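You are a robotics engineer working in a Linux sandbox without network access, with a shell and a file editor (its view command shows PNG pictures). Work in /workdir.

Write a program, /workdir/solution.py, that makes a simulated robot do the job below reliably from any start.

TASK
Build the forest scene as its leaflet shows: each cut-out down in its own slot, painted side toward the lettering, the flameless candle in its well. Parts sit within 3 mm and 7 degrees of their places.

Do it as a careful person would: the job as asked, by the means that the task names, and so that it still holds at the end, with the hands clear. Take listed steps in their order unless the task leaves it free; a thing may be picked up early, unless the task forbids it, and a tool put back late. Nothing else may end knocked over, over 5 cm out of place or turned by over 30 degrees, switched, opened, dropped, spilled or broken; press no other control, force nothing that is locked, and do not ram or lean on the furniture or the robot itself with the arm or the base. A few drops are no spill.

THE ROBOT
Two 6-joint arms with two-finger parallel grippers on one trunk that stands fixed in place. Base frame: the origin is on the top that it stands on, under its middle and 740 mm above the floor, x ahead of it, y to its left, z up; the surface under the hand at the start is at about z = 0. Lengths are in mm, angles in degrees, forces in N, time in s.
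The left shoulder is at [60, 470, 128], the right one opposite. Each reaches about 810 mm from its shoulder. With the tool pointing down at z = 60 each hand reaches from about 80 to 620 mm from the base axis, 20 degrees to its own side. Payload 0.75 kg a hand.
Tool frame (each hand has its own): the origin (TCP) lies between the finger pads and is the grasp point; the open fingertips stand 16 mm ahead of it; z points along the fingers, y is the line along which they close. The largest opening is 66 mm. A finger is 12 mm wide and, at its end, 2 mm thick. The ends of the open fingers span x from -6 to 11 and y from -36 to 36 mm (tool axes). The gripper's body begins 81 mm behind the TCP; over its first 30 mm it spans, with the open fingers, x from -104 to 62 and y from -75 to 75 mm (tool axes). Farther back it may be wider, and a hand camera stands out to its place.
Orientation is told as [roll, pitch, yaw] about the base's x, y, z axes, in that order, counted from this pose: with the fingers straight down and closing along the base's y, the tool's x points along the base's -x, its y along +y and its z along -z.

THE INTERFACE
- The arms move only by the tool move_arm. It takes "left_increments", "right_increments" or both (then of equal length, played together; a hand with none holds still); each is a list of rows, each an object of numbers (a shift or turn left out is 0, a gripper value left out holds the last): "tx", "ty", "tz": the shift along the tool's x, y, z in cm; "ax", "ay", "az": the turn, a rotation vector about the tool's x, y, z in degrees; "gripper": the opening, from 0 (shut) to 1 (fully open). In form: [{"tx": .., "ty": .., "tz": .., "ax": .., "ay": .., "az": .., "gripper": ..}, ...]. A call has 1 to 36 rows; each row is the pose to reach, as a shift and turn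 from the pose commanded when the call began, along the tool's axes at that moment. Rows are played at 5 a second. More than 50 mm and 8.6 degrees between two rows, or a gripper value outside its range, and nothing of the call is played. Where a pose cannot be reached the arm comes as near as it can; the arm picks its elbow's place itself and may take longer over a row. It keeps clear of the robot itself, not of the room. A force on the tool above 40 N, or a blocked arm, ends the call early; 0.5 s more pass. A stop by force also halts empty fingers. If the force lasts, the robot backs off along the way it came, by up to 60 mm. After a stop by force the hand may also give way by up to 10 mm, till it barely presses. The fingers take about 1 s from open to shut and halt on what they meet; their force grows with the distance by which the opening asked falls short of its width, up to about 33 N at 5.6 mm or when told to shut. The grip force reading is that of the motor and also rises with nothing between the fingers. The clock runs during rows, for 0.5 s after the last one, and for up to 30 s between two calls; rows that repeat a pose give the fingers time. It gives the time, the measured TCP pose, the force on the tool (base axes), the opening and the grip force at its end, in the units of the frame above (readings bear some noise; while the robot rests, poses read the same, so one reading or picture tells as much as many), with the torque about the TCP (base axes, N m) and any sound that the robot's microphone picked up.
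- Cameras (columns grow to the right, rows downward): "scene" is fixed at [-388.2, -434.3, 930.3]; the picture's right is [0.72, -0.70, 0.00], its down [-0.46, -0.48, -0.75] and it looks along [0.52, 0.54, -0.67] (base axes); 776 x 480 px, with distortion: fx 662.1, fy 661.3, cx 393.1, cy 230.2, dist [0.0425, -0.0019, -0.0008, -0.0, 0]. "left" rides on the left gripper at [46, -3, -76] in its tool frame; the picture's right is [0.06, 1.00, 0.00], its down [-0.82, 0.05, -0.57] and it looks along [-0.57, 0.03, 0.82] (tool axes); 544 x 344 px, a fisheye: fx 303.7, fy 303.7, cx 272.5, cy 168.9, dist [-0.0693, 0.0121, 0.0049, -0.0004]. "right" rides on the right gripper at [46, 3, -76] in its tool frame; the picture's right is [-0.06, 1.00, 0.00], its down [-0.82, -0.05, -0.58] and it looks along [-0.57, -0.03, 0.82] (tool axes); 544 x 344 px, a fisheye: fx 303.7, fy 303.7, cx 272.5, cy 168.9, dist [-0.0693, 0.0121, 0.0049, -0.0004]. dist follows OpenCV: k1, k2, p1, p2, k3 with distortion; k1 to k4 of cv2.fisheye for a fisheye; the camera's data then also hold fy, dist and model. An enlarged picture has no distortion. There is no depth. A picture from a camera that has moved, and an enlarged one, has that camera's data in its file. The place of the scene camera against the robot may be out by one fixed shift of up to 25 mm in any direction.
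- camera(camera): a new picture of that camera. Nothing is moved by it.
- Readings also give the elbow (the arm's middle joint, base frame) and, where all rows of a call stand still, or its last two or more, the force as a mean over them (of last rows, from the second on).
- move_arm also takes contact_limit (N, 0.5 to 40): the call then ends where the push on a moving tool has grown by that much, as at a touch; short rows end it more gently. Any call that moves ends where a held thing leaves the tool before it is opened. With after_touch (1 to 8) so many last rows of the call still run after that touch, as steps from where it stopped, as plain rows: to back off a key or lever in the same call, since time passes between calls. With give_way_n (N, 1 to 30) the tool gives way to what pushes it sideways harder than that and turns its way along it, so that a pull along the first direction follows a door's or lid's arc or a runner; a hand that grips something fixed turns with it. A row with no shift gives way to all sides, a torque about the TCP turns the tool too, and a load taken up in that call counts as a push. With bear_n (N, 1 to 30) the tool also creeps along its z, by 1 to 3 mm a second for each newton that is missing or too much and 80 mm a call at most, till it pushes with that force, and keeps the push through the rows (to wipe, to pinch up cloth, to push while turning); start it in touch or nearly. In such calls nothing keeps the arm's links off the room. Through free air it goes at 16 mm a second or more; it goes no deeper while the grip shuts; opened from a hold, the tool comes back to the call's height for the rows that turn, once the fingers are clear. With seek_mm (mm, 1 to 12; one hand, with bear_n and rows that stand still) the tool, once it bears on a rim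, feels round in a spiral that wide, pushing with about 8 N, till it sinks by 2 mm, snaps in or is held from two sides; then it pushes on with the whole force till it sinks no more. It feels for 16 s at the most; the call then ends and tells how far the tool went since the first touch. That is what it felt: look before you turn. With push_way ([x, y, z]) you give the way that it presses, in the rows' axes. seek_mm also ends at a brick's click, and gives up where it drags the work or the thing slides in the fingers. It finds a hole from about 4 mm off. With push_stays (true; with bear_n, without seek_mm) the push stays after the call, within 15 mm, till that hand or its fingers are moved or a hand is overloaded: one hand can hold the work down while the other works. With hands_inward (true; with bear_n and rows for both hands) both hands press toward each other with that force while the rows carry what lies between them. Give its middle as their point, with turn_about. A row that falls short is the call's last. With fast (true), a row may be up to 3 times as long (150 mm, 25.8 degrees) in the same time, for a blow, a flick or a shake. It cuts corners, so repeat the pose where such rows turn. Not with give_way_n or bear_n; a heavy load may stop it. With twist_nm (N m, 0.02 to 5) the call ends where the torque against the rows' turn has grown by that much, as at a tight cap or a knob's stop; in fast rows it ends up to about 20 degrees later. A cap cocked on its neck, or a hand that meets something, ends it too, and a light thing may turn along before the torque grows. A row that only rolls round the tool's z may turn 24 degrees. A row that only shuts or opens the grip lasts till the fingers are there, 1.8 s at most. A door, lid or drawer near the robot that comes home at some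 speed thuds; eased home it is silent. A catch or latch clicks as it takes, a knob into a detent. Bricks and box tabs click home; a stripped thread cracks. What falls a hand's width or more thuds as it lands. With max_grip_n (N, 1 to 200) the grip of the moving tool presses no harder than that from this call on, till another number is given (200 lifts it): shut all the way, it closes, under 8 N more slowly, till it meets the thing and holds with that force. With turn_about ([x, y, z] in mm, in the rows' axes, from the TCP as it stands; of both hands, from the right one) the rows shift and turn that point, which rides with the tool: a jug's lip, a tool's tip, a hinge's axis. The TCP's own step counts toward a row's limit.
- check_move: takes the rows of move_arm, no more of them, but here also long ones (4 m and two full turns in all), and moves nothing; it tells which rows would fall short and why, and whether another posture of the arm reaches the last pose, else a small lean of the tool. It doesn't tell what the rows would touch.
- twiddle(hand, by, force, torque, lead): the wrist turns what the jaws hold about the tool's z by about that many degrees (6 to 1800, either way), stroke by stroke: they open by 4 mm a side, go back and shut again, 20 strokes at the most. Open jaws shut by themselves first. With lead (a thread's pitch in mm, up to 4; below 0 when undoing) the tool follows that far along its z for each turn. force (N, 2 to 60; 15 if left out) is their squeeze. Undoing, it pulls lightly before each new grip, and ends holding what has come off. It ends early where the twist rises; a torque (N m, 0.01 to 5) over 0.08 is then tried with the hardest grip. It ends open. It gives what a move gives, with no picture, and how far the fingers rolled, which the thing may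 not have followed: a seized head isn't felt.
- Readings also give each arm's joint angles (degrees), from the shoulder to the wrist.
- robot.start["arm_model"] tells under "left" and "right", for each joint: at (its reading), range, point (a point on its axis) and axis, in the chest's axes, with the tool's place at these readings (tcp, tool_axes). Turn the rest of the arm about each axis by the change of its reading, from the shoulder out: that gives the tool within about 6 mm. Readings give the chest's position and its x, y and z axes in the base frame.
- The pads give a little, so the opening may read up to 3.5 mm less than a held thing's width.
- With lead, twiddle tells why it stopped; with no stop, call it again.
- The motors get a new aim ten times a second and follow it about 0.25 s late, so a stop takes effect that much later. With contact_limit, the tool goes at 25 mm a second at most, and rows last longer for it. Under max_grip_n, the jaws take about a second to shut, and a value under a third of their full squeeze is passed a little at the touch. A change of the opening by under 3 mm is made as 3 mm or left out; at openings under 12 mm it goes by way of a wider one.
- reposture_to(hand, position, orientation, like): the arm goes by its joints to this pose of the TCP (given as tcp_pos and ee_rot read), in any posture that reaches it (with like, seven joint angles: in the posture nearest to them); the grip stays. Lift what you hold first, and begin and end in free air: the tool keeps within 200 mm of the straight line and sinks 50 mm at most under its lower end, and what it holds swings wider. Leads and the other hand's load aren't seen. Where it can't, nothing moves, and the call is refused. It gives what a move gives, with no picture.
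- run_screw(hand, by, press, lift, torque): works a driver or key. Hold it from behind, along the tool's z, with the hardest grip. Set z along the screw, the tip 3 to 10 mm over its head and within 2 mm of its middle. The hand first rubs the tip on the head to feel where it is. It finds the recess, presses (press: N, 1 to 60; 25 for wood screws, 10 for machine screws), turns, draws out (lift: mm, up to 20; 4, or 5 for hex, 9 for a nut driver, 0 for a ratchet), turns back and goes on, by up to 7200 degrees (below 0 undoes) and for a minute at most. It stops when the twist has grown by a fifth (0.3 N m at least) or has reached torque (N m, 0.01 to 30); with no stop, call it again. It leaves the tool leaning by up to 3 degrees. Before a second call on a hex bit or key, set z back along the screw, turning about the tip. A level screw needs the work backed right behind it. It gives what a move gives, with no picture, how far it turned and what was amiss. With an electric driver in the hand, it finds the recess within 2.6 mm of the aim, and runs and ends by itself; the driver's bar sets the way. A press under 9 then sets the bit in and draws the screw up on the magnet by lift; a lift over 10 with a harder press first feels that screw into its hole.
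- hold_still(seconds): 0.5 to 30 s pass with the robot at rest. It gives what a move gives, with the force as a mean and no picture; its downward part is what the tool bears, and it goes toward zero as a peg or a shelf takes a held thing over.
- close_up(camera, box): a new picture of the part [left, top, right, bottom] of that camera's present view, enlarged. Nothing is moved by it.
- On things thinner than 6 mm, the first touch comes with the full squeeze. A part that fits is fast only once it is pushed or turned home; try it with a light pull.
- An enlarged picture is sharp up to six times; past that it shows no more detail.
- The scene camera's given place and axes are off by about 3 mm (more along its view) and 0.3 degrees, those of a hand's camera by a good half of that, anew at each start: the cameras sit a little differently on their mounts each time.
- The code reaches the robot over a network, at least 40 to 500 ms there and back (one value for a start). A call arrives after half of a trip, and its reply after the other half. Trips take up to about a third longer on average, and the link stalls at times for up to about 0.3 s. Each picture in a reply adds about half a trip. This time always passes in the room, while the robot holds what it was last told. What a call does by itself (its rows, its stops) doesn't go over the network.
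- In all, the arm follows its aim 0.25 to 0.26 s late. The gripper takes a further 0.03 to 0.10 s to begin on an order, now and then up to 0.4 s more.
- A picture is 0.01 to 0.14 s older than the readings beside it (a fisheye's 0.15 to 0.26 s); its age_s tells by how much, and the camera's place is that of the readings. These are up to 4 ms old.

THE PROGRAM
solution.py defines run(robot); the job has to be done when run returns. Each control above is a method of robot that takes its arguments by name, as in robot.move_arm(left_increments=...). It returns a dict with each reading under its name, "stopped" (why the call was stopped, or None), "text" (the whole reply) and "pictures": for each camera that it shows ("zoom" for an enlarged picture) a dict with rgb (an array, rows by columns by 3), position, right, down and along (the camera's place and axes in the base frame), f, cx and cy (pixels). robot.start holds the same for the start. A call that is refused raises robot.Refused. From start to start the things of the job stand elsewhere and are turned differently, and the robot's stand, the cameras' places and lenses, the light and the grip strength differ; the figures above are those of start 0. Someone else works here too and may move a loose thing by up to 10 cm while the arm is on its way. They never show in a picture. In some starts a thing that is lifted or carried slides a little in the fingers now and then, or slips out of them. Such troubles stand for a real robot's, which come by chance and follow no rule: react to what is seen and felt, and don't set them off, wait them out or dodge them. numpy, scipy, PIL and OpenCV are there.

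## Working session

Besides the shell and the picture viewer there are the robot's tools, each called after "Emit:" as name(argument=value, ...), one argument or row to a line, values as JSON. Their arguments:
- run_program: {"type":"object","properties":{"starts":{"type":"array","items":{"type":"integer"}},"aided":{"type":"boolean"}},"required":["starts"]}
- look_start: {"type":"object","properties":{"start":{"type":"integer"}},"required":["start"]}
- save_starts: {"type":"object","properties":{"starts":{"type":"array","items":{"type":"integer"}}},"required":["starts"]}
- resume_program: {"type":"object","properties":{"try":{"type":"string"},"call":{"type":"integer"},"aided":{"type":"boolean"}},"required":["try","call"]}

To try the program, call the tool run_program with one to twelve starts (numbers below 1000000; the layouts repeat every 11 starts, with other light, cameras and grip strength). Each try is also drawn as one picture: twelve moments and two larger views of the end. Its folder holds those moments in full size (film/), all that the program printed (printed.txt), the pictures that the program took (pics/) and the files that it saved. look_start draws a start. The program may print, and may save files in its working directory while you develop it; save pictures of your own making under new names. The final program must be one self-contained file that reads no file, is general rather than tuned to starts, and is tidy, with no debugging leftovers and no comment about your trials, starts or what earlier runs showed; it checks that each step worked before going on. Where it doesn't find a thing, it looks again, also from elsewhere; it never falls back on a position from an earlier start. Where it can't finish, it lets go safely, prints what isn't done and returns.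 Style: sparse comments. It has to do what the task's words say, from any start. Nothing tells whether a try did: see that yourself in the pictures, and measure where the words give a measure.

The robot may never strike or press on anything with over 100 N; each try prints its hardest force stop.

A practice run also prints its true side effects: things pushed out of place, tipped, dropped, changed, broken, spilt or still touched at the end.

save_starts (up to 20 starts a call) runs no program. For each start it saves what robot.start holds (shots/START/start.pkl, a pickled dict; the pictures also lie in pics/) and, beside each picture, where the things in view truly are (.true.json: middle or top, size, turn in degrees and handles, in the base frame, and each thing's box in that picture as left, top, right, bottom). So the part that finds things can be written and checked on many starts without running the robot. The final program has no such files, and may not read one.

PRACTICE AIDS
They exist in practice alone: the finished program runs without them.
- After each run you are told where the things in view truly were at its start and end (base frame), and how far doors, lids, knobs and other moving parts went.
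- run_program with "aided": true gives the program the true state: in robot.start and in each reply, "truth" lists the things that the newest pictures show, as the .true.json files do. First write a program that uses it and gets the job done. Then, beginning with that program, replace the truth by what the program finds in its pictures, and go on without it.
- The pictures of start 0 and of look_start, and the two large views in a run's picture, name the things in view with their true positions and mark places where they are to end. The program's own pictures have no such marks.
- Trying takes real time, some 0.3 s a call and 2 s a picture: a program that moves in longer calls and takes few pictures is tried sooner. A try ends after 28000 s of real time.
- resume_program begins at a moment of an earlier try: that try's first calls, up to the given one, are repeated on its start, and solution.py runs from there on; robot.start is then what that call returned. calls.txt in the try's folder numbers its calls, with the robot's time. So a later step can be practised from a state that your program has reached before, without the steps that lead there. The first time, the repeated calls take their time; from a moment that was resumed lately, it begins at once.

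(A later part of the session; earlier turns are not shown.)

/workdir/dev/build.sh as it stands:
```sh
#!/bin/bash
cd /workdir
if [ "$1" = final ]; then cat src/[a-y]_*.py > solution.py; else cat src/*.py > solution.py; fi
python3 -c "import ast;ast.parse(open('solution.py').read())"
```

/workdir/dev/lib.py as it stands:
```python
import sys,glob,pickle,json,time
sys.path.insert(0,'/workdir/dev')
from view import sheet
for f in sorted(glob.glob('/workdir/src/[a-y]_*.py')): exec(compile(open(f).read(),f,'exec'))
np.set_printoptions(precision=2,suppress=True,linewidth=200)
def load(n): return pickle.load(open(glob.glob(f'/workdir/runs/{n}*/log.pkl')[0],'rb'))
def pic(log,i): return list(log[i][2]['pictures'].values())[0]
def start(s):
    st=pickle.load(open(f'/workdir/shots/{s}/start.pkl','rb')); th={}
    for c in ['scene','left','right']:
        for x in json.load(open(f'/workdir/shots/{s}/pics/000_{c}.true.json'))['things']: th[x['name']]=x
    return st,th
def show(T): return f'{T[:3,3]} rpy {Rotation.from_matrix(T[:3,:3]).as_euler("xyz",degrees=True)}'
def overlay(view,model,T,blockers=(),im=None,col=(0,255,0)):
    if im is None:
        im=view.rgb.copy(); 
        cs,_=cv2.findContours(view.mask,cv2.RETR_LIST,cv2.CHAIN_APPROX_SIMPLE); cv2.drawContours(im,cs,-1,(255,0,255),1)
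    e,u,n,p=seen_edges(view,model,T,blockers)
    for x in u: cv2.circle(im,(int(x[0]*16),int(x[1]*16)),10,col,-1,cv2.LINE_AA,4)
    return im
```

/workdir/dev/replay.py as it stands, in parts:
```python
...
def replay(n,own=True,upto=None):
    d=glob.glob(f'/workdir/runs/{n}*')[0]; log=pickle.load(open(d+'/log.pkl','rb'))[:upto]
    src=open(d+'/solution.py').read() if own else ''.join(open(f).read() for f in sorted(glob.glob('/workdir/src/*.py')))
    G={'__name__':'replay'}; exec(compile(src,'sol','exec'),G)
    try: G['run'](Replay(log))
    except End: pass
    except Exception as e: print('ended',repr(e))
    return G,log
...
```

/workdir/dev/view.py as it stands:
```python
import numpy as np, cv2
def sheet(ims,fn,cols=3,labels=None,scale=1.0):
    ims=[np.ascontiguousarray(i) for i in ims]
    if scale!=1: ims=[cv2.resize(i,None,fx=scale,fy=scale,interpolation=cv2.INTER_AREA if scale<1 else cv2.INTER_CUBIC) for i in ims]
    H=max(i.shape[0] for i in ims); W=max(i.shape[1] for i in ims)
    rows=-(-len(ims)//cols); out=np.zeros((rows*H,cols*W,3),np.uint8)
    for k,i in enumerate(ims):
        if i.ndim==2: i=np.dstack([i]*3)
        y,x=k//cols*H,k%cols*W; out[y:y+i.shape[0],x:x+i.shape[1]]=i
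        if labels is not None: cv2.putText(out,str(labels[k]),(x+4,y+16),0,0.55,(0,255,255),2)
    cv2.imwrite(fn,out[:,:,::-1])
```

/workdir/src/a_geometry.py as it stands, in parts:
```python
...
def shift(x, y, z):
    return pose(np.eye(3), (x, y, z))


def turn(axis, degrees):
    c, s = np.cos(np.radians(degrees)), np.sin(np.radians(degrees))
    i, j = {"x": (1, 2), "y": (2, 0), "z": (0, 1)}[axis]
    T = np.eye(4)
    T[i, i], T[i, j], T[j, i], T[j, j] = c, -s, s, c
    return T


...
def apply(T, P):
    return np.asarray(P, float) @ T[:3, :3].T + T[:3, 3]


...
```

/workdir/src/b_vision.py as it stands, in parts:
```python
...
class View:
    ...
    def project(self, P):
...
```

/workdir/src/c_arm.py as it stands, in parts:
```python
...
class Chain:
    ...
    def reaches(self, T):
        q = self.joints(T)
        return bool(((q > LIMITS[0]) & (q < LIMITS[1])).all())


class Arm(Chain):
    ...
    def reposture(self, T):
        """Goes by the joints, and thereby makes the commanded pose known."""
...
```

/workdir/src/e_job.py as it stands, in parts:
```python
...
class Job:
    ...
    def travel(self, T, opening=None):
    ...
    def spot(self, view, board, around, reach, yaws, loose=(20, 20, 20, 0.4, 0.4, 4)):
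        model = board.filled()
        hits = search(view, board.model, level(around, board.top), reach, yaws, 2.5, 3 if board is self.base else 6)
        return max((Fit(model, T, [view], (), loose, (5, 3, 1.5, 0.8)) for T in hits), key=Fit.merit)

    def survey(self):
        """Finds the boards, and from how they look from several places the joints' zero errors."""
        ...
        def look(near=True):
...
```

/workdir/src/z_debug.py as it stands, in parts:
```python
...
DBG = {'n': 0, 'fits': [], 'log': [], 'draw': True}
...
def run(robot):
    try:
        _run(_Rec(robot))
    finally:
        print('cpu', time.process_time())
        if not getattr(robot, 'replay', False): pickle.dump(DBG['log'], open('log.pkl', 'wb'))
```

Emit:
resume_program(
  try="011_start6",
  call=159,
  aided=true,
)

```text
start 6: the program ran to its end; ended at 297 s after 38 calls; force stops 0; side effects: scene cabin is still touched; picture: runs/012_start6/film.png
truly, at the start (base frame, mm): slotted scene base middle [136.0, 209.0, 15.0], turned -50.0 degrees; mountain cut-out middle [375.0, 400.0, 77.0], turned -90.0 degrees; forest cut-out middle [375.0, 0.0, 58.0], turned -90.0 degrees; fir cut-out middle [290.0, 30.0, 59.0], turned -90.0 degrees; cabin cut-out middle [290.0, 415.0, 45.0], turned -90.0 degrees; moose cut-out middle [205.0, -22.0, 41.0], turned -90.0 degrees; bear cut-out middle [205.0, 372.0, 30.0], turned -90.0 degrees; flameless candle middle [139.0, -16.0, 23.0], turned 10.0 degrees; forest scene leaflet middle [536.0, 268.0, 133.0], turned -97.0 degrees; frayed buff middle [255.0, -280.0, 9.0], turned -70.0 degrees; brushroll leaflet middle [544.0, -300.0, 133.0], turned -90.0 degrees
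truly, at the end (base frame, mm): slotted scene base middle [138.0, 206.0, 15.0], turned -51.0 degrees; mountain cut-out middle [179.0, 241.0, 89.0], turned -51.0 degrees; forest cut-out middle [132.0, 242.0, 70.0], turned -51.0 degrees; fir cut-out middle [84.0, 243.0, 71.0], turned -51.0 degrees; cabin cut-out middle [156.0, 154.0, 57.0], turned -51.0 degrees; moose cut-out middle [205.0, -22.0, 41.0], turned -90.0 degrees; bear cut-out middle [205.0, 372.0, 30.0], turned -90.0 degrees; flameless candle middle [188.0, 173.0, 41.0], turned -145.0 degrees; brass thumb nut middle [250.0, -439.0, 124.0], turned -136.0 degrees; clamping flange middle [251.0, -439.0, 109.0], turned -91.0 degrees; tan bristle ring middle [251.0, -439.0, 94.0], turned -91.0 degrees; brushroll stand middle [250.0, -439.0, 65.0], turned -91.0 degrees; frayed buff middle [255.0, -280.0, 9.0], turned -70.0 degrees; brushroll leaflet middle [544.0, -300.0, 133.0], turned -90.0 degrees; forest scene leaflet middle [536.0, 268.0, 133.0], turned -97.0 degrees
3   1.5] None 4.8 [('slotted scene base', {}), ('cabin cut-out', {})] []
{'name': 'cabin cut-out', 'centre': [155.0, 155.0, 71.0], 'size': [66.0, 6.0, 78.0], 'yaw': -51.0, 'tilt': 3, 'foot_top_z': [30.0, 112.0]}
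-2 [162.2 160.8  95.6] [ -2.7 -19.  129.5] F [  4.3 -11.4   0.2] None 4.8 [('slotted scene base', {}), ('cabin cut-out', {})] []
-4 [162.2 160.8  94.7] [ -2.8 -18.9 129.5] F [  4.2 -11.9   3.5] None 4.8 [('slotted scene base', {}), ('cabin cut-out', {})] []
-6 [162.8 160.8  93.8] [ -2.8 -18.7 129.5] F [ 3.4 -8.9  1.6] None 4.8 [('slotted scene base', {}), ('cabin cut-out', {})] []
-8 [163.1 160.2  92.7] [ -2.7 -18.5 129.5] F [ 3.4 -8.3  3.8] None 4.8 [('slotted scene base', {}), ('cabin cut-out', {})] []
-10 [163.2 160.1  92.6] [ -2.7 -18.4 129.5] F [ 3.2 -5.2  4.1] None 4.8 [('slotted scene base', {}), ('cabin cut-out', {})] []
-12 [163.5 160.2  91.3] [ -2.6 -18.2 129.5] F [ 1.5 -5.8  4.8] None 4.8 [('slotted scene base', {}), ('cabin cut-out', {})] []
-14 [163.4 160.2  90.1] [ -2.6 -18.1 129.5] F [ 0.4 -4.   5.8] None 4.8 [('slotted scene base', {}), ('cabin cut-out', {})] []
-16 [163.4 160.5  89.1] [ -2.6 -18.  129.5] F [ 0.4 -2.6  5.5] None 4.8 [('slotted scene base', {}), ('cabin cut-out', {})] []
-18 [163.2 160.4  87. ] [ -2.6 -18.1 129.5] F [ 0.1 -2.3  5.5] None 4.8 [('slotted scene base', {}), ('cabin cut-out', {})] []
-20 [163.7 160.2  85.5] [ -2.6 -18.1 129.5] F [ 1.9 -1.6  5.7] None 4.8 [('slotted scene base', {}), ('cabin cut-out', {})] []
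-22 [163.6 159.9  84. ] [ -2.6 -18.1 129.5] F [ 1.1 -1.9  7.6] None 4.8 [('slotted scene base', {}), ('cabin cut-out', {})] []
-24 [163.6 159.9  83.9] [ -2.6 -18.  129.5] F [ 1.6 -2.6  9.8] None 4.8 [('slotted scene base', {}), ('cabin cut-out', {})] []
-26 [163.3 160.3  83.3] [ -2.6 -18.1 129.6] F [ 0.7 -3.4 17. ] None 4.8 [('slotted scene base', {}), ('cabin cut-out', {})] []
-28 [163.1 160.4  82.9] [ -2.5 -18.1 129.6] F [ 0.4 -0.1 18.2] None 4.8 [('slotted scene base', {}), ('cabin cut-out', {})] []
-30 [162.8 160.8  82.7] [ -2.5 -18.1 129.6] F [ 1.9 -2.9 24.1] None 4.8 [('slotted scene base', {}), ('cabin cut-out', {})] []
-32 [162.8 160.8  82.6] [ -2.4 -17.9 129.6] F [ 1.7 -2.6 28.2] None 4.8 [('slotted scene base', {}), ('cabin cut-out', {})] []
-34 [163.  160.3  81.8] [ -2.4 -17.7 129.6] F [ 0.2  1.6 29. ] None 4.8 [('slotted scene base', {}), ('cabin cut-out', {})] []
-36 [163.2 159.9  81. ] [ -2.3 -17.6 129.6] F [-0.4  2.1 30.5] None 4.9 [('slotted scene base', {}), ('cabin cut-out', {})] []
```

```bash
cd /workdir && python3 - <<'E'
import sys; sys.path.insert(0,'dev')
from view import sheet
import cv2
ims=[cv2.imread(f'runs/011_start6/pics/{n}.png')[:,:,::-1] for n in ['186_left','189_left','194_left','187_zoom','190_zoom','195_zoom','214_left','216_left','267_left']]
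ims=[cv2.resize(i,(544,int(544*i.shape[0]/i.shape[1]))) for i in ims]
sheet(ims,'/tmp/a.png',3,['186','189','194','187','190','195','214','216','267'])
E
cat > solution.py <<'E'
import numpy as np
def run(robot):
    r=robot.start
    print(r['left_tcp_pos'], r['left_ee_rot'], r['left_ft_force'])
    c = robot.camera(camera='scene')
    print([x for x in c['truth'] if 'cabin' in x['name'] or 'base' in x['name']])
    robot.move_arm(left_increments=[dict(gripper=0.2)]*4)
    c = robot.camera(camera='scene')
    print([x for x in c['truth'] if 'cabin' in x['name'] or 'base' in x['name']])
E
```

```text
(no output)
```

View /tmp/a.png

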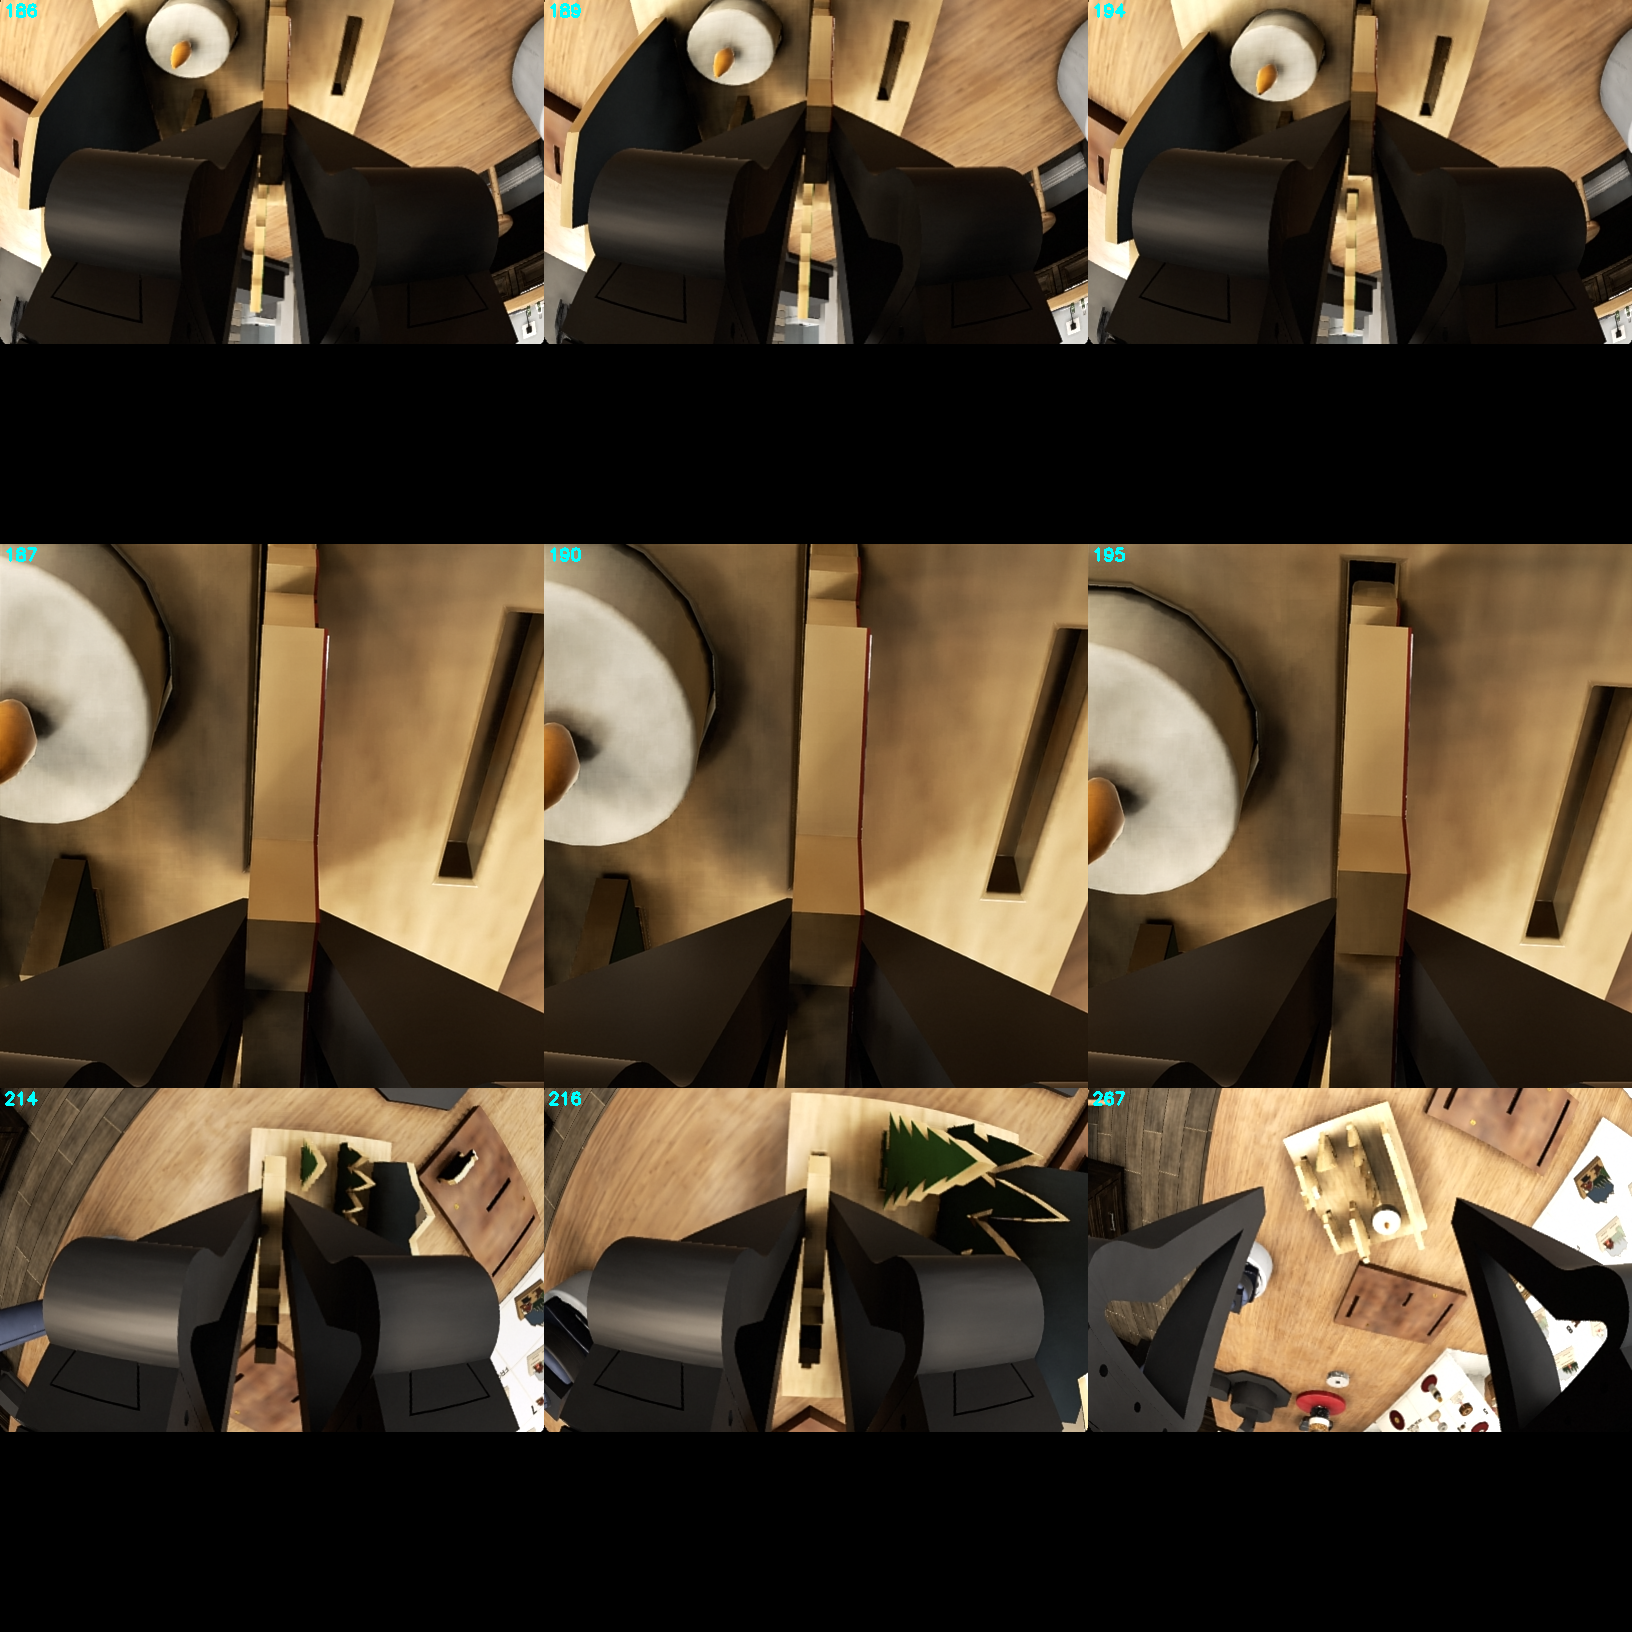

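Emit:
resume_program(
  try="011_start6",
  call=166,
  aided=true,
)

```text
start 6: the program ran to its end; ended at 277 s after 3 calls; force stops 0; side effects: none; picture: runs/013_start6/film.png
truly, at the start (base frame, mm): slotted scene base middle [136.0, 209.0, 15.0], turned -50.0 degrees; mountain cut-out middle [375.0, 400.0, 77.0], turned -90.0 degrees; forest cut-out middle [375.0, 0.0, 58.0], turned -90.0 degrees; fir cut-out middle [290.0, 30.0, 59.0], turned -90.0 degrees; cabin cut-out middle [290.0, 415.0, 45.0], turned -90.0 degrees; moose cut-out middle [205.0, -22.0, 41.0], turned -90.0 degrees; bear cut-out middle [205.0, 372.0, 30.0], turned -90.0 degrees; flameless candle middle [139.0, -16.0, 23.0], turned 10.0 degrees; forest scene leaflet middle [536.0, 268.0, 133.0], turned -97.0 degrees; frayed buff middle [255.0, -280.0, 9.0], turned -70.0 degrees; brushroll leaflet middle [544.0, -300.0, 133.0], turned -90.0 degrees
truly, at the end (base frame, mm): slotted scene base middle [138.0, 207.0, 15.0], turned -51.0 degrees; mountain cut-out middle [179.0, 241.0, 89.0], turned -51.0 degrees; forest cut-out middle [131.0, 242.0, 70.0], turned -51.0 degrees; fir cut-out middle [84.0, 243.0, 71.0], turned -51.0 degrees; cabin cut-out middle [159.0, 152.0, 62.0], turned -51.0 degrees; moose cut-out middle [205.0, -22.0, 41.0], turned -90.0 degrees; bear cut-out middle [205.0, 372.0, 30.0], turned -90.0 degrees; flameless candle middle [188.0, 173.0, 41.0], turned -145.0 degrees; brass thumb nut middle [250.0, -439.0, 124.0], turned -136.0 degrees; clamping flange middle [251.0, -439.0, 109.0], turned -91.0 degrees; tan bristle ring middle [251.0, -439.0, 94.0], turned -91.0 degrees; brushroll stand middle [250.0, -439.0, 65.0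], turned -91.0 degrees; frayed buff middle [255.0, -280.0, 9.0], turned -70.0 degrees; brushroll leaflet middle [544.0, -300.0, 133.0], turned -90.0 degrees; forest scene leaflet middle [536.0, 268.0, 133.0], turned -97.0 degrees
[166.0, 158.1, 88.3] [-2.0, -17.3, 129.1] [5.2, -8.3, 16.9]
[{'name': 'slotted scene base', 'centre': [138.0, 207.0, 15.0], 'size': [190.0, 140.0, 30.0], 'yaw': -51.0, 'tilt': 0, 'foot_top_z': [0.0, 30.0]}, {'name': 'cabin cut-out', 'centre': [158.0, 153.0, 63.0], 'size': [66.0, 6.0, 78.0], 'yaw': -51.0, 'tilt': 10, 'foot_top_z': [19.0, 108.0]}]
[{'name': 'slotted scene base', 'centre': [138.0, 207.0, 15.0], 'size': [190.0, 140.0, 30.0], 'yaw': -51.0, 'tilt': 0, 'foot_top_z': [0.0, 30.0]}, {'name': 'cabin cut-out', 'centre': [159.0, 152.0, 62.0], 'size': [66.0, 6.0, 78.0], 'yaw': -51.0, 'tilt': 12, 'foot_top_z': [17.0, 107.0]}]
```

```bash
cd /workdir && python3 - <<'E'
import sys,glob,json; sys.path.insert(0,'dev')
from view import sheet
import cv2,numpy as np
ims=[];lab=[]
for r in ['011_start0','010_start4','011_start6','011_start1','011_start2','011_start3','011_start5']:
    for f in sorted(glob.glob(f'runs/{r}/pics/*zoom.json')):
        j=json.load(open(f))
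        if j['position'][2]>500:
            im=cv2.imread(f[:-5]+'.png')[:,:,::-1]; ims.append(cv2.resize(im,(320,200),interpolation=cv2.INTER_AREA)); lab.append(r[-1]+':'+f.split('/')[-1][:3]); sh=im.shape
print(sh,len(ims))
sheet(ims,'/tmp/a.png',5,lab)
E
```

```text
(481, 776, 3) 25
```

View /tmp/a.png

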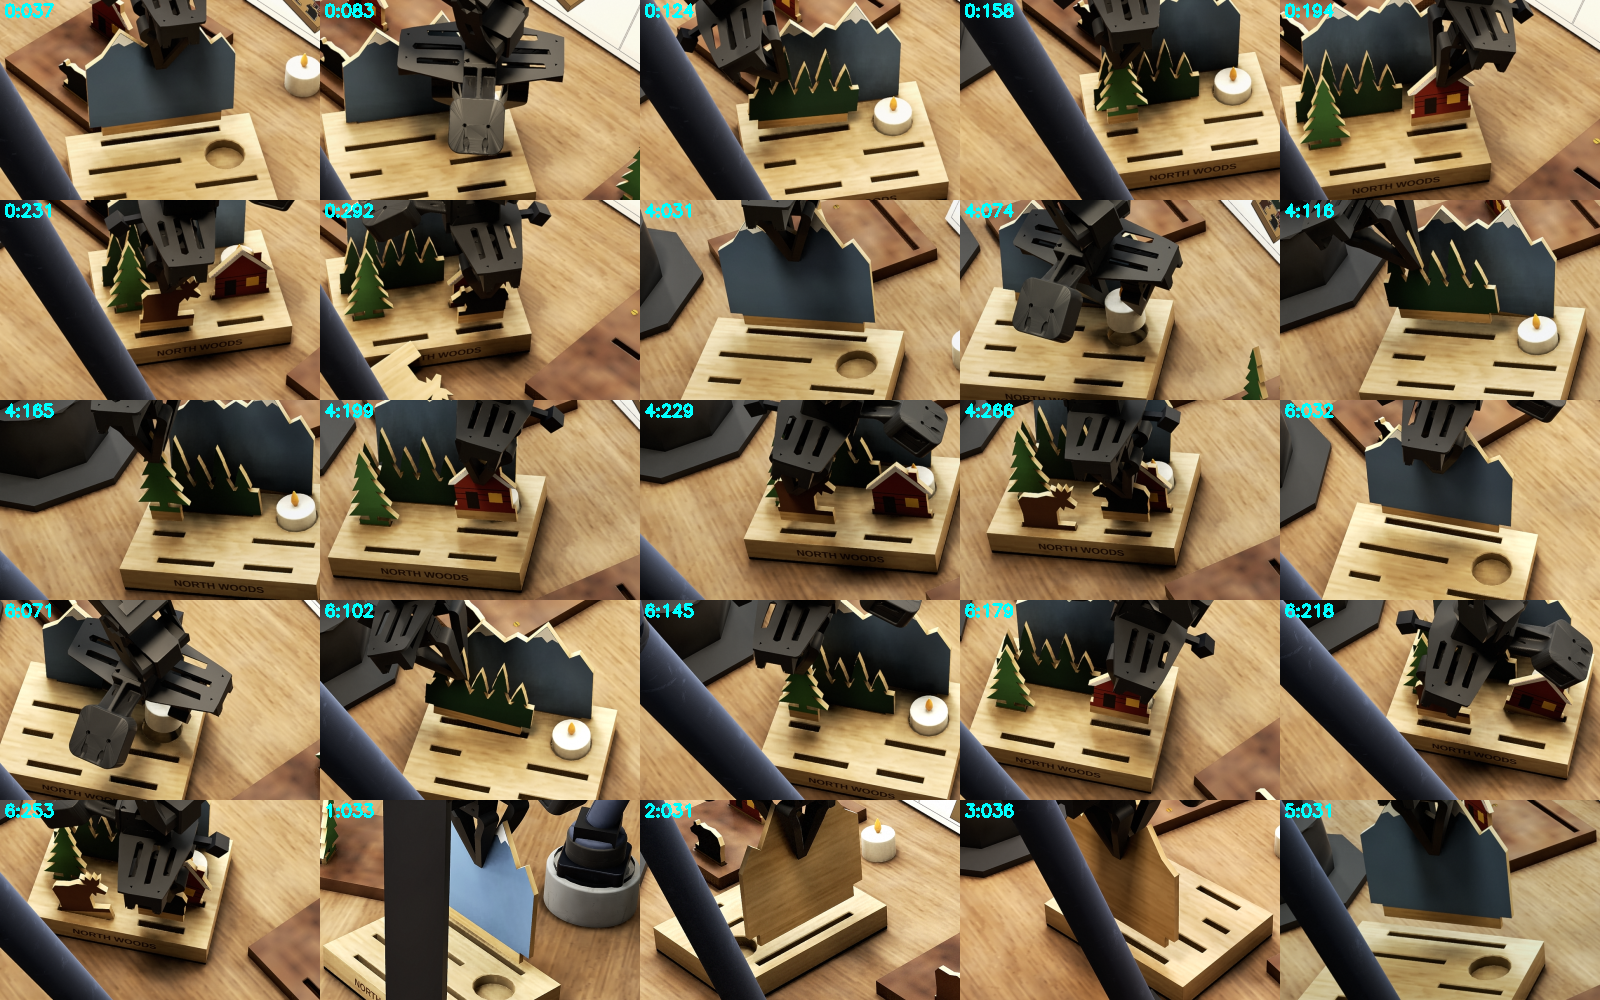

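```bash
cd /workdir && sed -n '/==== moose/,/==== bear/p' runs/011_start0/debug.txt | cut -c1-200; ls runs/011_start0/pics | grep png | awk '$0>="225" && $0<="275"' | tr '\n' ' '
```

```text
[183] ==== moose grasp [  3.50   0.00  54.00] [  0.00   0.00   0.00] cpu 0.2
   fit[185] model    share 0.80 len  702 moved [ -0.73   1.61   1.47  -0.82   0.12  -0.00] at [288.45 -53.61  18.47] [ -0.82   0.12 -92.29]
   fit[187] model    share 0.82 len  455 moved [ -0.53   0.15  -0.98   0.20  -0.23   0.21] at [288.60 -53.08  17.49] [ -0.62  -0.12 -92.08]
   fit[194] model    share 0.79 len  394 moved [ -2.11  -0.33  -1.55  -0.22  -2.97   0.06] at [288.34 -50.96  15.94] [ -0.84  -3.09 -91.98]
[194] rack hold [  2.09  -0.38   2.16   0.31   2.23   0.01]
   fit[194] moose    share 0.86 len  109 moved [  2.12   0.14  -1.11   0.03  -2.14  -0.08] at [202.58 -70.69   6.28] [ -0.81  -5.23 -92.03]
[194] hold [  0.09  -0.52   3.27   0.28   4.37   0.08] [  0.09   0.34   0.39   0.31   0.15   0.41]
   fit[196] moose    share 0.71 len  105 moved [ -0.09   0.20  -0.24   0.15   0.09   0.28] at [203.44 -69.65  41.10] [ -0.69  -3.34 -91.88]
[196] hold [  2.17  -0.58   2.40   0.17   2.13  -0.27] [  0.14   0.34   0.43   0.31   0.23   0.42]
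   fit[198] base     share 0.96 len  381 moved [ -0.54  -0.66   0.04   0.65  -0.28  -0.40] at [185.82 158.85  30.04] [  0.65  -0.28 -36.02]
   fit[201] base     share 0.98 len  189 moved [ -0.60   1.07  -0.68  -0.33   0.09  -0.06] at [185.97 160.07  29.36] [  0.32  -0.19 -36.08]
   fit[201] moose    share 0.73 len  113 moved [ -2.06  -0.22   0.79   0.40   0.41   0.47] at [124.14 137.23  47.16] [  1.45   0.43 -35.53]
[201] hold [  4.14  -0.18   1.40  -0.08   1.82  -0.47] [  0.10   0.33   0.35   0.30   0.18   0.42]
[201] at 18 [ -1.36  -0.83  18.55   1.13   0.68   0.44]
[208] settled [  1.04  -1.01   6.01  -1.36  -0.13   0.36]
   fit[210] base     share 0.96 len  172 moved [  0.24   0.53   0.60  -0.11   0.15   0.12] at [186.48 160.35  29.97] [  0.21  -0.04 -35.96]
   fit[210] moose    share 0.70 len  118 moved [ -1.57   0.09   0.74  -0.10   0.48  -0.13] at [124.93 136.70  35.88] [ -1.18   0.17 -35.83]
[210] hold [  5.70  -0.26   0.71   0.02   1.34  -0.34] [  0.10   0.32   0.38   0.30   0.17   0.38]
[210] seen [ -0.91  -1.39   5.94  -1.35   0.21   0.11]
[215] settled [  0.21  -0.79   3.85  -0.27  -0.21  -0.23]
   fit[217] base     share 0.97 len  165 moved [ -0.12  -0.10  -0.44  -0.33   0.19  -0.22] at [186.32 160.34  29.52] [ -0.12   0.15 -36.18]
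   fit[217] moose    share 0.64 len  120 moved [ -1.26  -0.21   0.86   0.03   0.67  -0.27] at [124.97 137.15  34.25] [ -0.02   0.46 -36.43]
[217] hold [  6.97  -0.02  -0.07  -0.01   0.67  -0.08] [  0.10   0.35   0.34   0.33   0.17   0.41]
[217] seen [ -0.74  -1.05   4.72   0.09   0.27  -0.27]
[218] !! stopped in row 9 (left hand): the force on the tool passed its limit at 40 N (the readings are from after the stop); the commanded pose is now the measured one ['stops so far: 1, the hardest 
[218] pressed [  0.50  -2.31   1.35  -0.22  -0.33  -0.64]
   fit[220] base     share 0.98 len  165 moved [  0.31  -0.10   0.28   0.04  -0.16   0.07] at [186.52 160.08  29.80] [ -0.08  -0.01 -36.11]
   fit[220] moose    share 0.65 len  116 moved [ -0.89  -0.04  -0.31  -0.78   0.73  -0.17] at [124.65 135.71  30.96] [ -1.13   0.50 -36.89]
[220] hold [  7.86   0.05   0.34   0.77  -0.06   0.09] [  0.12   0.32   0.57   0.30   0.18   0.37]
[220] stuck [ -0.77  -2.20   0.89  -1.05   0.57  -0.88]
[221] wiggled [  6.14  -0.11   0.61  -0.62  -1.70  -0.08]
   fit[223] base     share 0.99 len  162 moved [ -1.10   0.25   0.20   0.50  -0.42   0.03] at [185.78 160.92  30.00] [  0.42  -0.44 -36.08]
   fit[223] moose    share 0.60 len  109 moved [  2.11  -0.26  -0.33  -0.34  -1.23   0.90] at [132.85 132.18  30.26] [ -1.07  -2.96 -35.20]
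[223] hold [  5.76   0.21   0.55   1.11   1.16  -0.82] [  0.19   0.33   0.44   0.30   0.27   0.41]
[223] stuck [  9.33  -0.60   0.81  -1.47  -2.50   0.80]
[224] wiggled [  6.82  -0.21   0.99  -0.96  -1.72   0.28]
   fit[226] base     share 0.95 len  176 moved [ -0.95   0.02   0.31  -0.09  -0.10   0.05] at [185.02 161.50  30.30] [  0.33  -0.54 -36.03]
   fit[226] moose    share 0.69 len  107 moved [  2.77  -0.29  -0.27  -0.41  -1.65   0.47] at [133.14 131.92  30.25] [ -0.95  -3.84 -35.28]
[226] hold [  3.01   0.46   0.74   1.51   2.80  -1.30] [  0.13   0.33   0.41   0.30   0.23   0.41]
[226] stuck [ 10.51  -0.49   0.45  -1.28  -3.26   0.72]
[227] wiggled [  3.85  -1.21   0.76  -1.29  -1.28   0.71]
   fit[229] base     share 0.90 len  258 moved [  1.87  -0.71  -1.00   0.05   0.35  -0.15] at [186.12 159.82  29.32] [  0.38  -0.19 -36.18]
   fit[229] moose    share 0.76 len  153 moved [ -2.51  -0.41   0.29  -0.34   2.19  -0.33] at [124.63 136.27  30.66] [ -1.32   0.32 -35.64]
[229] hold [  5.49   0.90   0.67   1.87   0.63  -0.94] [  0.11   0.06   0.39   0.09   0.20   0.21]
[229] stuck [ -0.40  -1.02   1.83  -1.69   0.55   0.49]
[230] wiggled [  6.11  -0.53   1.94  -1.00  -1.84   0.29]
   fit[232] base     share 0.99 len  161 moved [ -0.22   0.63   0.61  -0.08   0.12   0.20] at [186.31 160.46  29.93] [  0.30  -0.07 -35.98]
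   fit[232] moose    share 0.79 len  137 moved [  3.15  -0.45  -0.11  -0.56  -1.61  -0.17] at [132.84 130.85  30.86] [ -1.19  -3.68 -35.94]
[232] hold [  2.36   1.35   0.72   2.42   2.25  -0.79] [  0.14   0.07   0.62   0.10   0.24   0.24]
[232] stuck [  9.30  -1.52   1.19  -1.48  -3.57  -0.08]
[233] wiggled [  5.92   0.25   1.57  -1.09  -1.50   0.39]
[234] !! stopped in row 7 (left hand): the force on the tool passed its limit at 40 N (the readings are from after the stop); the commanded pose is now the measured one ['stops so far: 2, the hardest 
[234] home [  6.37  -0.94   1.35  -1.20  -1.79   0.39]
   fit[236] base     share 0.92 len  179 moved [  0.07   0.11   0.14  -0.02   0.13   0.03] at [186.43 160.51  30.07] [  0.28   0.06 -35.95]
   fit[236] moose    share 0.76 len  137 moved [ -0.15  -0.38   0.41  -0.37  -0.14  -0.34] at [130.41 132.56  31.46] [ -1.22  -2.03 -35.87]
[236] hold [  2.50   1.74   0.32   2.78   2.39  -0.44] [  0.16   0.07   0.65   0.10   0.26   0.24]
[236] home seen [  6.11  -1.41   1.53  -1.54  -2.07   0.02]
[238] ==== bear grasp [  0.50   0.00  45.00] [  0.00   0.00 180.00] cpu 0.2
226_left.png 229_left.png 230_zoom.png 231_zoom.png 238_left.png 239_zoom.png 245_left.png 246_zoom.png 249_left.png 250_zoom.png 252_left.png 253_zoom.png 255_left.png 256_zoom.png 258_left.png 259_zoom.png 261_left.png 263_zoom.png 266_left.png 267_zoom.png 273_left.png 
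```

```bash
cd /workdir && python3 - <<'E'
import re
s=open('src/z_debug.py').read()
s=s.replace("""        if not getattr(robot, 'replay', False): pickle.dump(DBG['log'], open('log.pkl', 'wb'))""",
"""        if not getattr(robot, 'replay', False):
            slim = [(n, k, o if isinstance(o, str) else {**o, 'pictures': {c: {a: b for a, b in p.items() if a != 'rgb'} for c, p in o.get('pictures', {}).items()}}) for n, k, o in DBG['log']]
            pickle.dump(slim, open('log.pkl', 'wb'))""")
open('src/z_debug.py','w').write(s)
open('dev/logs.py','w').write('''import glob,pickle,cv2,os,numpy as np
def load(n):
    d=glob.glob(f'/workdir/runs/{n}*')[0]; log=pickle.load(open(d+'/log.pkl','rb'))
    files=sorted((f for f in glob.glob(d+'/pics/*.png') if int(os.path.basename(f).split('_')[0])>0),key=lambda f:int(os.path.basename(f).split('_')[0]))
    for i,(_,_,o) in enumerate(log):
        if isinstance(o,str): continue
        for c,p in o.get('pictures',{}).items():
            if 'rgb' in p: continue
            f=d+f'/pics/000_{c}.png' if i==0 else files.pop(0)
            assert f.endswith(c+'.png'),(f,c)
            if os.path.exists(f): p['rgb']=cv2.imread(f)[:,:,::-1].copy()
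    return log
''')
s=open('dev/replay.py').read()
s=s.replace("from view import sheet","from view import sheet\nfrom logs import load").replace("log=pickle.load(open(d+'/log.pkl','rb'))[:upto]","log=load(n)[:upto]")
open('dev/replay.py','w').write(s)
s=open('dev/lib.py').read()
s=re.sub(r"def load\(n\).*\n","from logs import load\n",s)
open('dev/lib.py','w').write(s)
E
cat > /tmp/cap.py <<'E'


def _work(self):
    other = Arm(self.robot, "right")
    other.reposture(shift(300, -480, 300) @ DOWN)
    self.arm.reposture(shift(300, 640, 300) @ DOWN)
    scene = self.scene()
    for rack in self.racks:
        fit = self.spot(scene, rack, AREA, AREA_SIZE, range(0, 360, 4))
        def cu(P, r):
            u = scene.project(P); r = r * scene.data['f'] / norm(P - scene.eye)
            self.robot.close_up(camera='scene', box=[float(x) for x in (u[0] - r * 1.6, u[1] - r, u[0] + r * 1.6, u[1] + r)])
        cu(fit.T[:3, 3] + [0, 0, 20], 120)
        for name in rack.holds:
            cu(apply(fit.T @ rack.seats[name], (0, 0, max(z for x, z in OUTLINES[name]) / 2)), 70)
    self.survey()
    for rack in self.racks:
        for name in rack.holds:
            P = apply(rack.T @ rack.seats[name], (0, 0, max(z for x, z in OUTLINES[name]) / 2))
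            for sw, lean in ((0, 48),):
                for lean in (55, 48, 40, 32):
                  T = shift(*P) @ turn("z", -20 if P[1] > 200 else -40) @ turn("y", -lean) @ DOWN @ shift(0.36 * 230 - 46, 0, 77 - 0.93 * 230)
                  if self.arm.reaches(T): break
                try:
                    self.travel(T, 66)
                except Trouble as e:
                    print(name, e); continue
                v = self.arm.look()
                u = v.project(P); r = 60 if name in ('bear', 'moose', 'cabin') else 90
                u = np.clip(u, r, v.size - r)
                self.arm.look([float(x) for x in (u[0] - r, u[1] - r, u[0] + r, u[1] + r)])
Job.work = _work
E
dev/build.sh; cat /tmp/cap.py >> solution.py
```

```text
(no output)
```

Emit:
run_program(
  starts=[4],
  aided=true,
)

```text
start 4: the program ran to its end; ended at 76 s after 37 calls; force stops 0; side effects: none; picture: runs/014_start4/film.png
truly, at the start (base frame, mm): slotted scene base middle [177.0, 212.0, 15.0], turned -38.0 degrees; mountain cut-out middle [375.0, 400.0, 77.0], turned -90.0 degrees; forest cut-out middle [375.0, 0.0, 58.0], turned -90.0 degrees; fir cut-out middle [290.0, 30.0, 59.0], turned -90.0 degrees; cabin cut-out middle [290.0, 415.0, 45.0], turned -90.0 degrees; moose cut-out middle [205.0, -22.0, 41.0], turned -90.0 degrees; bear cut-out middle [205.0, 372.0, 30.0], turned -90.0 degrees; flameless candle middle [347.0, 166.0, 23.0], turned -108.0 degrees; brass thumb nut middle [250.0, -441.0, 124.0], turned -69.0 degrees; clamping flange middle [250.0, -441.0, 109.0], turned -90.0 degrees; tan bristle ring middle [250.0, -440.0, 94.0], turned -90.0 degrees; buff middle [250.0, -440.0, 76.0], turned -90.0 degrees; black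 bristle ring middle [250.0, -441.0, 58.0], turned -90.0 degrees; black bristle ring middle [250.0, -441.0, 40.0], turned -90.0 degrees; brushroll stand middle [250.0, -441.0, 65.0], turned -90.0 degrees; brushroll leaflet middle [544.0, -300.0, 133.0], turned -90.0 degrees
truly, at the end (base frame, mm): slotted scene base middle [177.0, 212.0, 15.0], turned -38.0 degrees; mountain cut-out middle [375.0, 400.0, 77.0], turned -90.0 degrees; forest cut-out middle [375.0, 0.0, 58.0], turned -90.0 degrees; fir cut-out middle [290.0, 30.0, 59.0], turned -90.0 degrees; cabin cut-out middle [290.0, 415.0, 45.0], turned -90.0 degrees; moose cut-out middle [205.0, -22.0, 41.0], turned -90.0 degrees; bear cut-out middle [205.0, 372.0, 30.0], turned -90.0 degrees; flameless candle middle [347.0, 166.0, 23.0], turned -108.0 degrees; brass thumb nut middle [250.0, -441.0, 124.0], turned -69.0 degrees; clamping flange middle [250.0, -441.0, 109.0], turned -90.0 degrees; tan bristle ring middle [250.0, -440.0, 94.0], turned -90.0 degrees; black bristle ring middle [250.0, -441.0, 40.0], turned -90.0 degrees; brushroll stand middle [250.0, -441.0, 65.0], turned -90.0 degrees; frayed buff middle [255.0, -280.0, 9.0], turned -70.0 degrees; brushroll leaflet middle [544.0, -300.0, 133.0], turned -90.0 degrees; forest scene leaflet middle [530.0, 173.0, 133.0], turned -90.0 degrees
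cabin the arm was stopped on its way
bear the arm was stopped on its way
cpu 9.103816336
```

```bash
cd /workdir && grep '!!' runs/014_start4/debug.txt | cut -c1-400; cat > /tmp/o.py <<'E'
exec(open('/workdir/dev/lib.py').read())
log=load('014_start4')
P=[(i,n,k,list(o['pictures'].values())[0]) for i,(n,k,o) in enumerate(log) if i and not isinstance(o,str) and o.get('pictures')]
sheet([cv2.resize(p['rgb'],(300,int(300*p['rgb'].shape[0]/p['rgb'].shape[1]))) for i,n,k,p in P],'/tmp/a.png',6,[f'{i}' for i,*_ in P])
E
python3 /tmp/o.py
```

```text
[25] !! None ["left hand out of reach, approached as far as the arm can: row 19 (row 19: the arm would meet the robot's body; short by 14.0 mm and 2.0 degrees)"]
[27] !! None ["left hand out of reach, approached as far as the arm can: row 17 (row 17: the arm would meet the robot's body; short by 8.0 mm and 1.0 degrees)"]Traceback (most recent call last):
  File "/tmp/o.py", line 2, in <module>
    log=load('014_start4')
  File "/workdir/dev/logs.py", line 3, in load
    d=glob.glob(f'/workdir/runs/{n}*')[0]; log=pickle.load(open(d+'/log.pkl','rb'))
                                                           ~~~~^^^^^^^^^^^^^^^^^^^
FileNotFoundError: [Errno 2] No such file or directory: '/workdir/runs/014_start4/log.pkl'
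```

View /tmp/a.png

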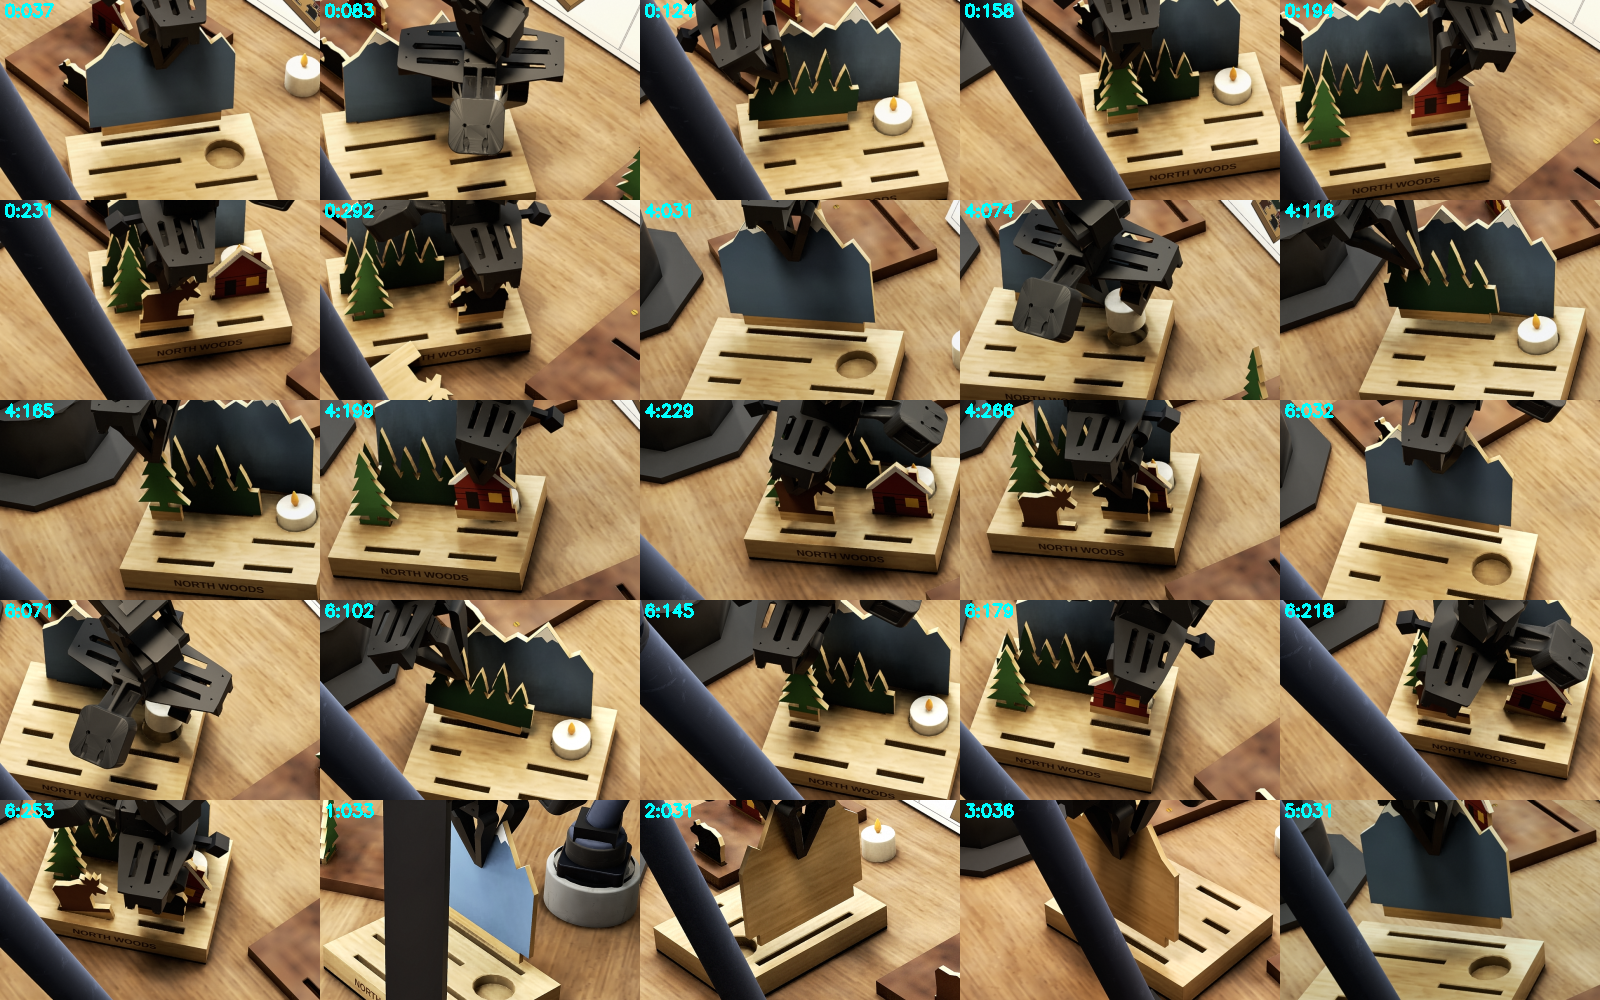

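```bash
cd /workdir && sed -i "s/if not getattr(robot, 'replay', False):/if __name__ != 'replay':/" src/z_debug.py && cat >> dev/logs.py <<'E'
import json
def pics(n):
    d=glob.glob(f'/workdir/runs/{n}*')[0]; out={}
    for f in sorted(glob.glob(d+'/pics/*.png')):
        p=json.load(open(f[:-4]+'.json')); p['rgb']=cv2.imread(f)[:,:,::-1].copy(); out[os.path.basename(f)[:-4]]=p
    return out
E
sed -i 's/from logs import load/from logs import load,pics/' dev/lib.py
cat > /tmp/o.py <<'E'
exec(open('/workdir/dev/lib.py').read())
P=pics('014_start4')
print({k:v for k,v in P[sorted(P)[5]].items() if k!='rgb'})
K=[k for k in P if not k.startswith('000')]
sheet([cv2.resize(P[k]['rgb'],(260,int(260*P[k]['rgb'].shape[0]/P[k]['rgb'].shape[1]))) for k in K],'/tmp/a.png',6,K)
E
python3 /tmp/o.py
```

```text
{'position': [-97.3, -635.8, 830.8], 'right': [0.8553, -0.5181, 0.0], 'down': [-0.3419, -0.5644, -0.7514], 'along': [0.3893, 0.6427, -0.6599], 'f': 4648.9, 'cx': 888.2, 'cy': 839.9, 'age_s': 0.047}
```

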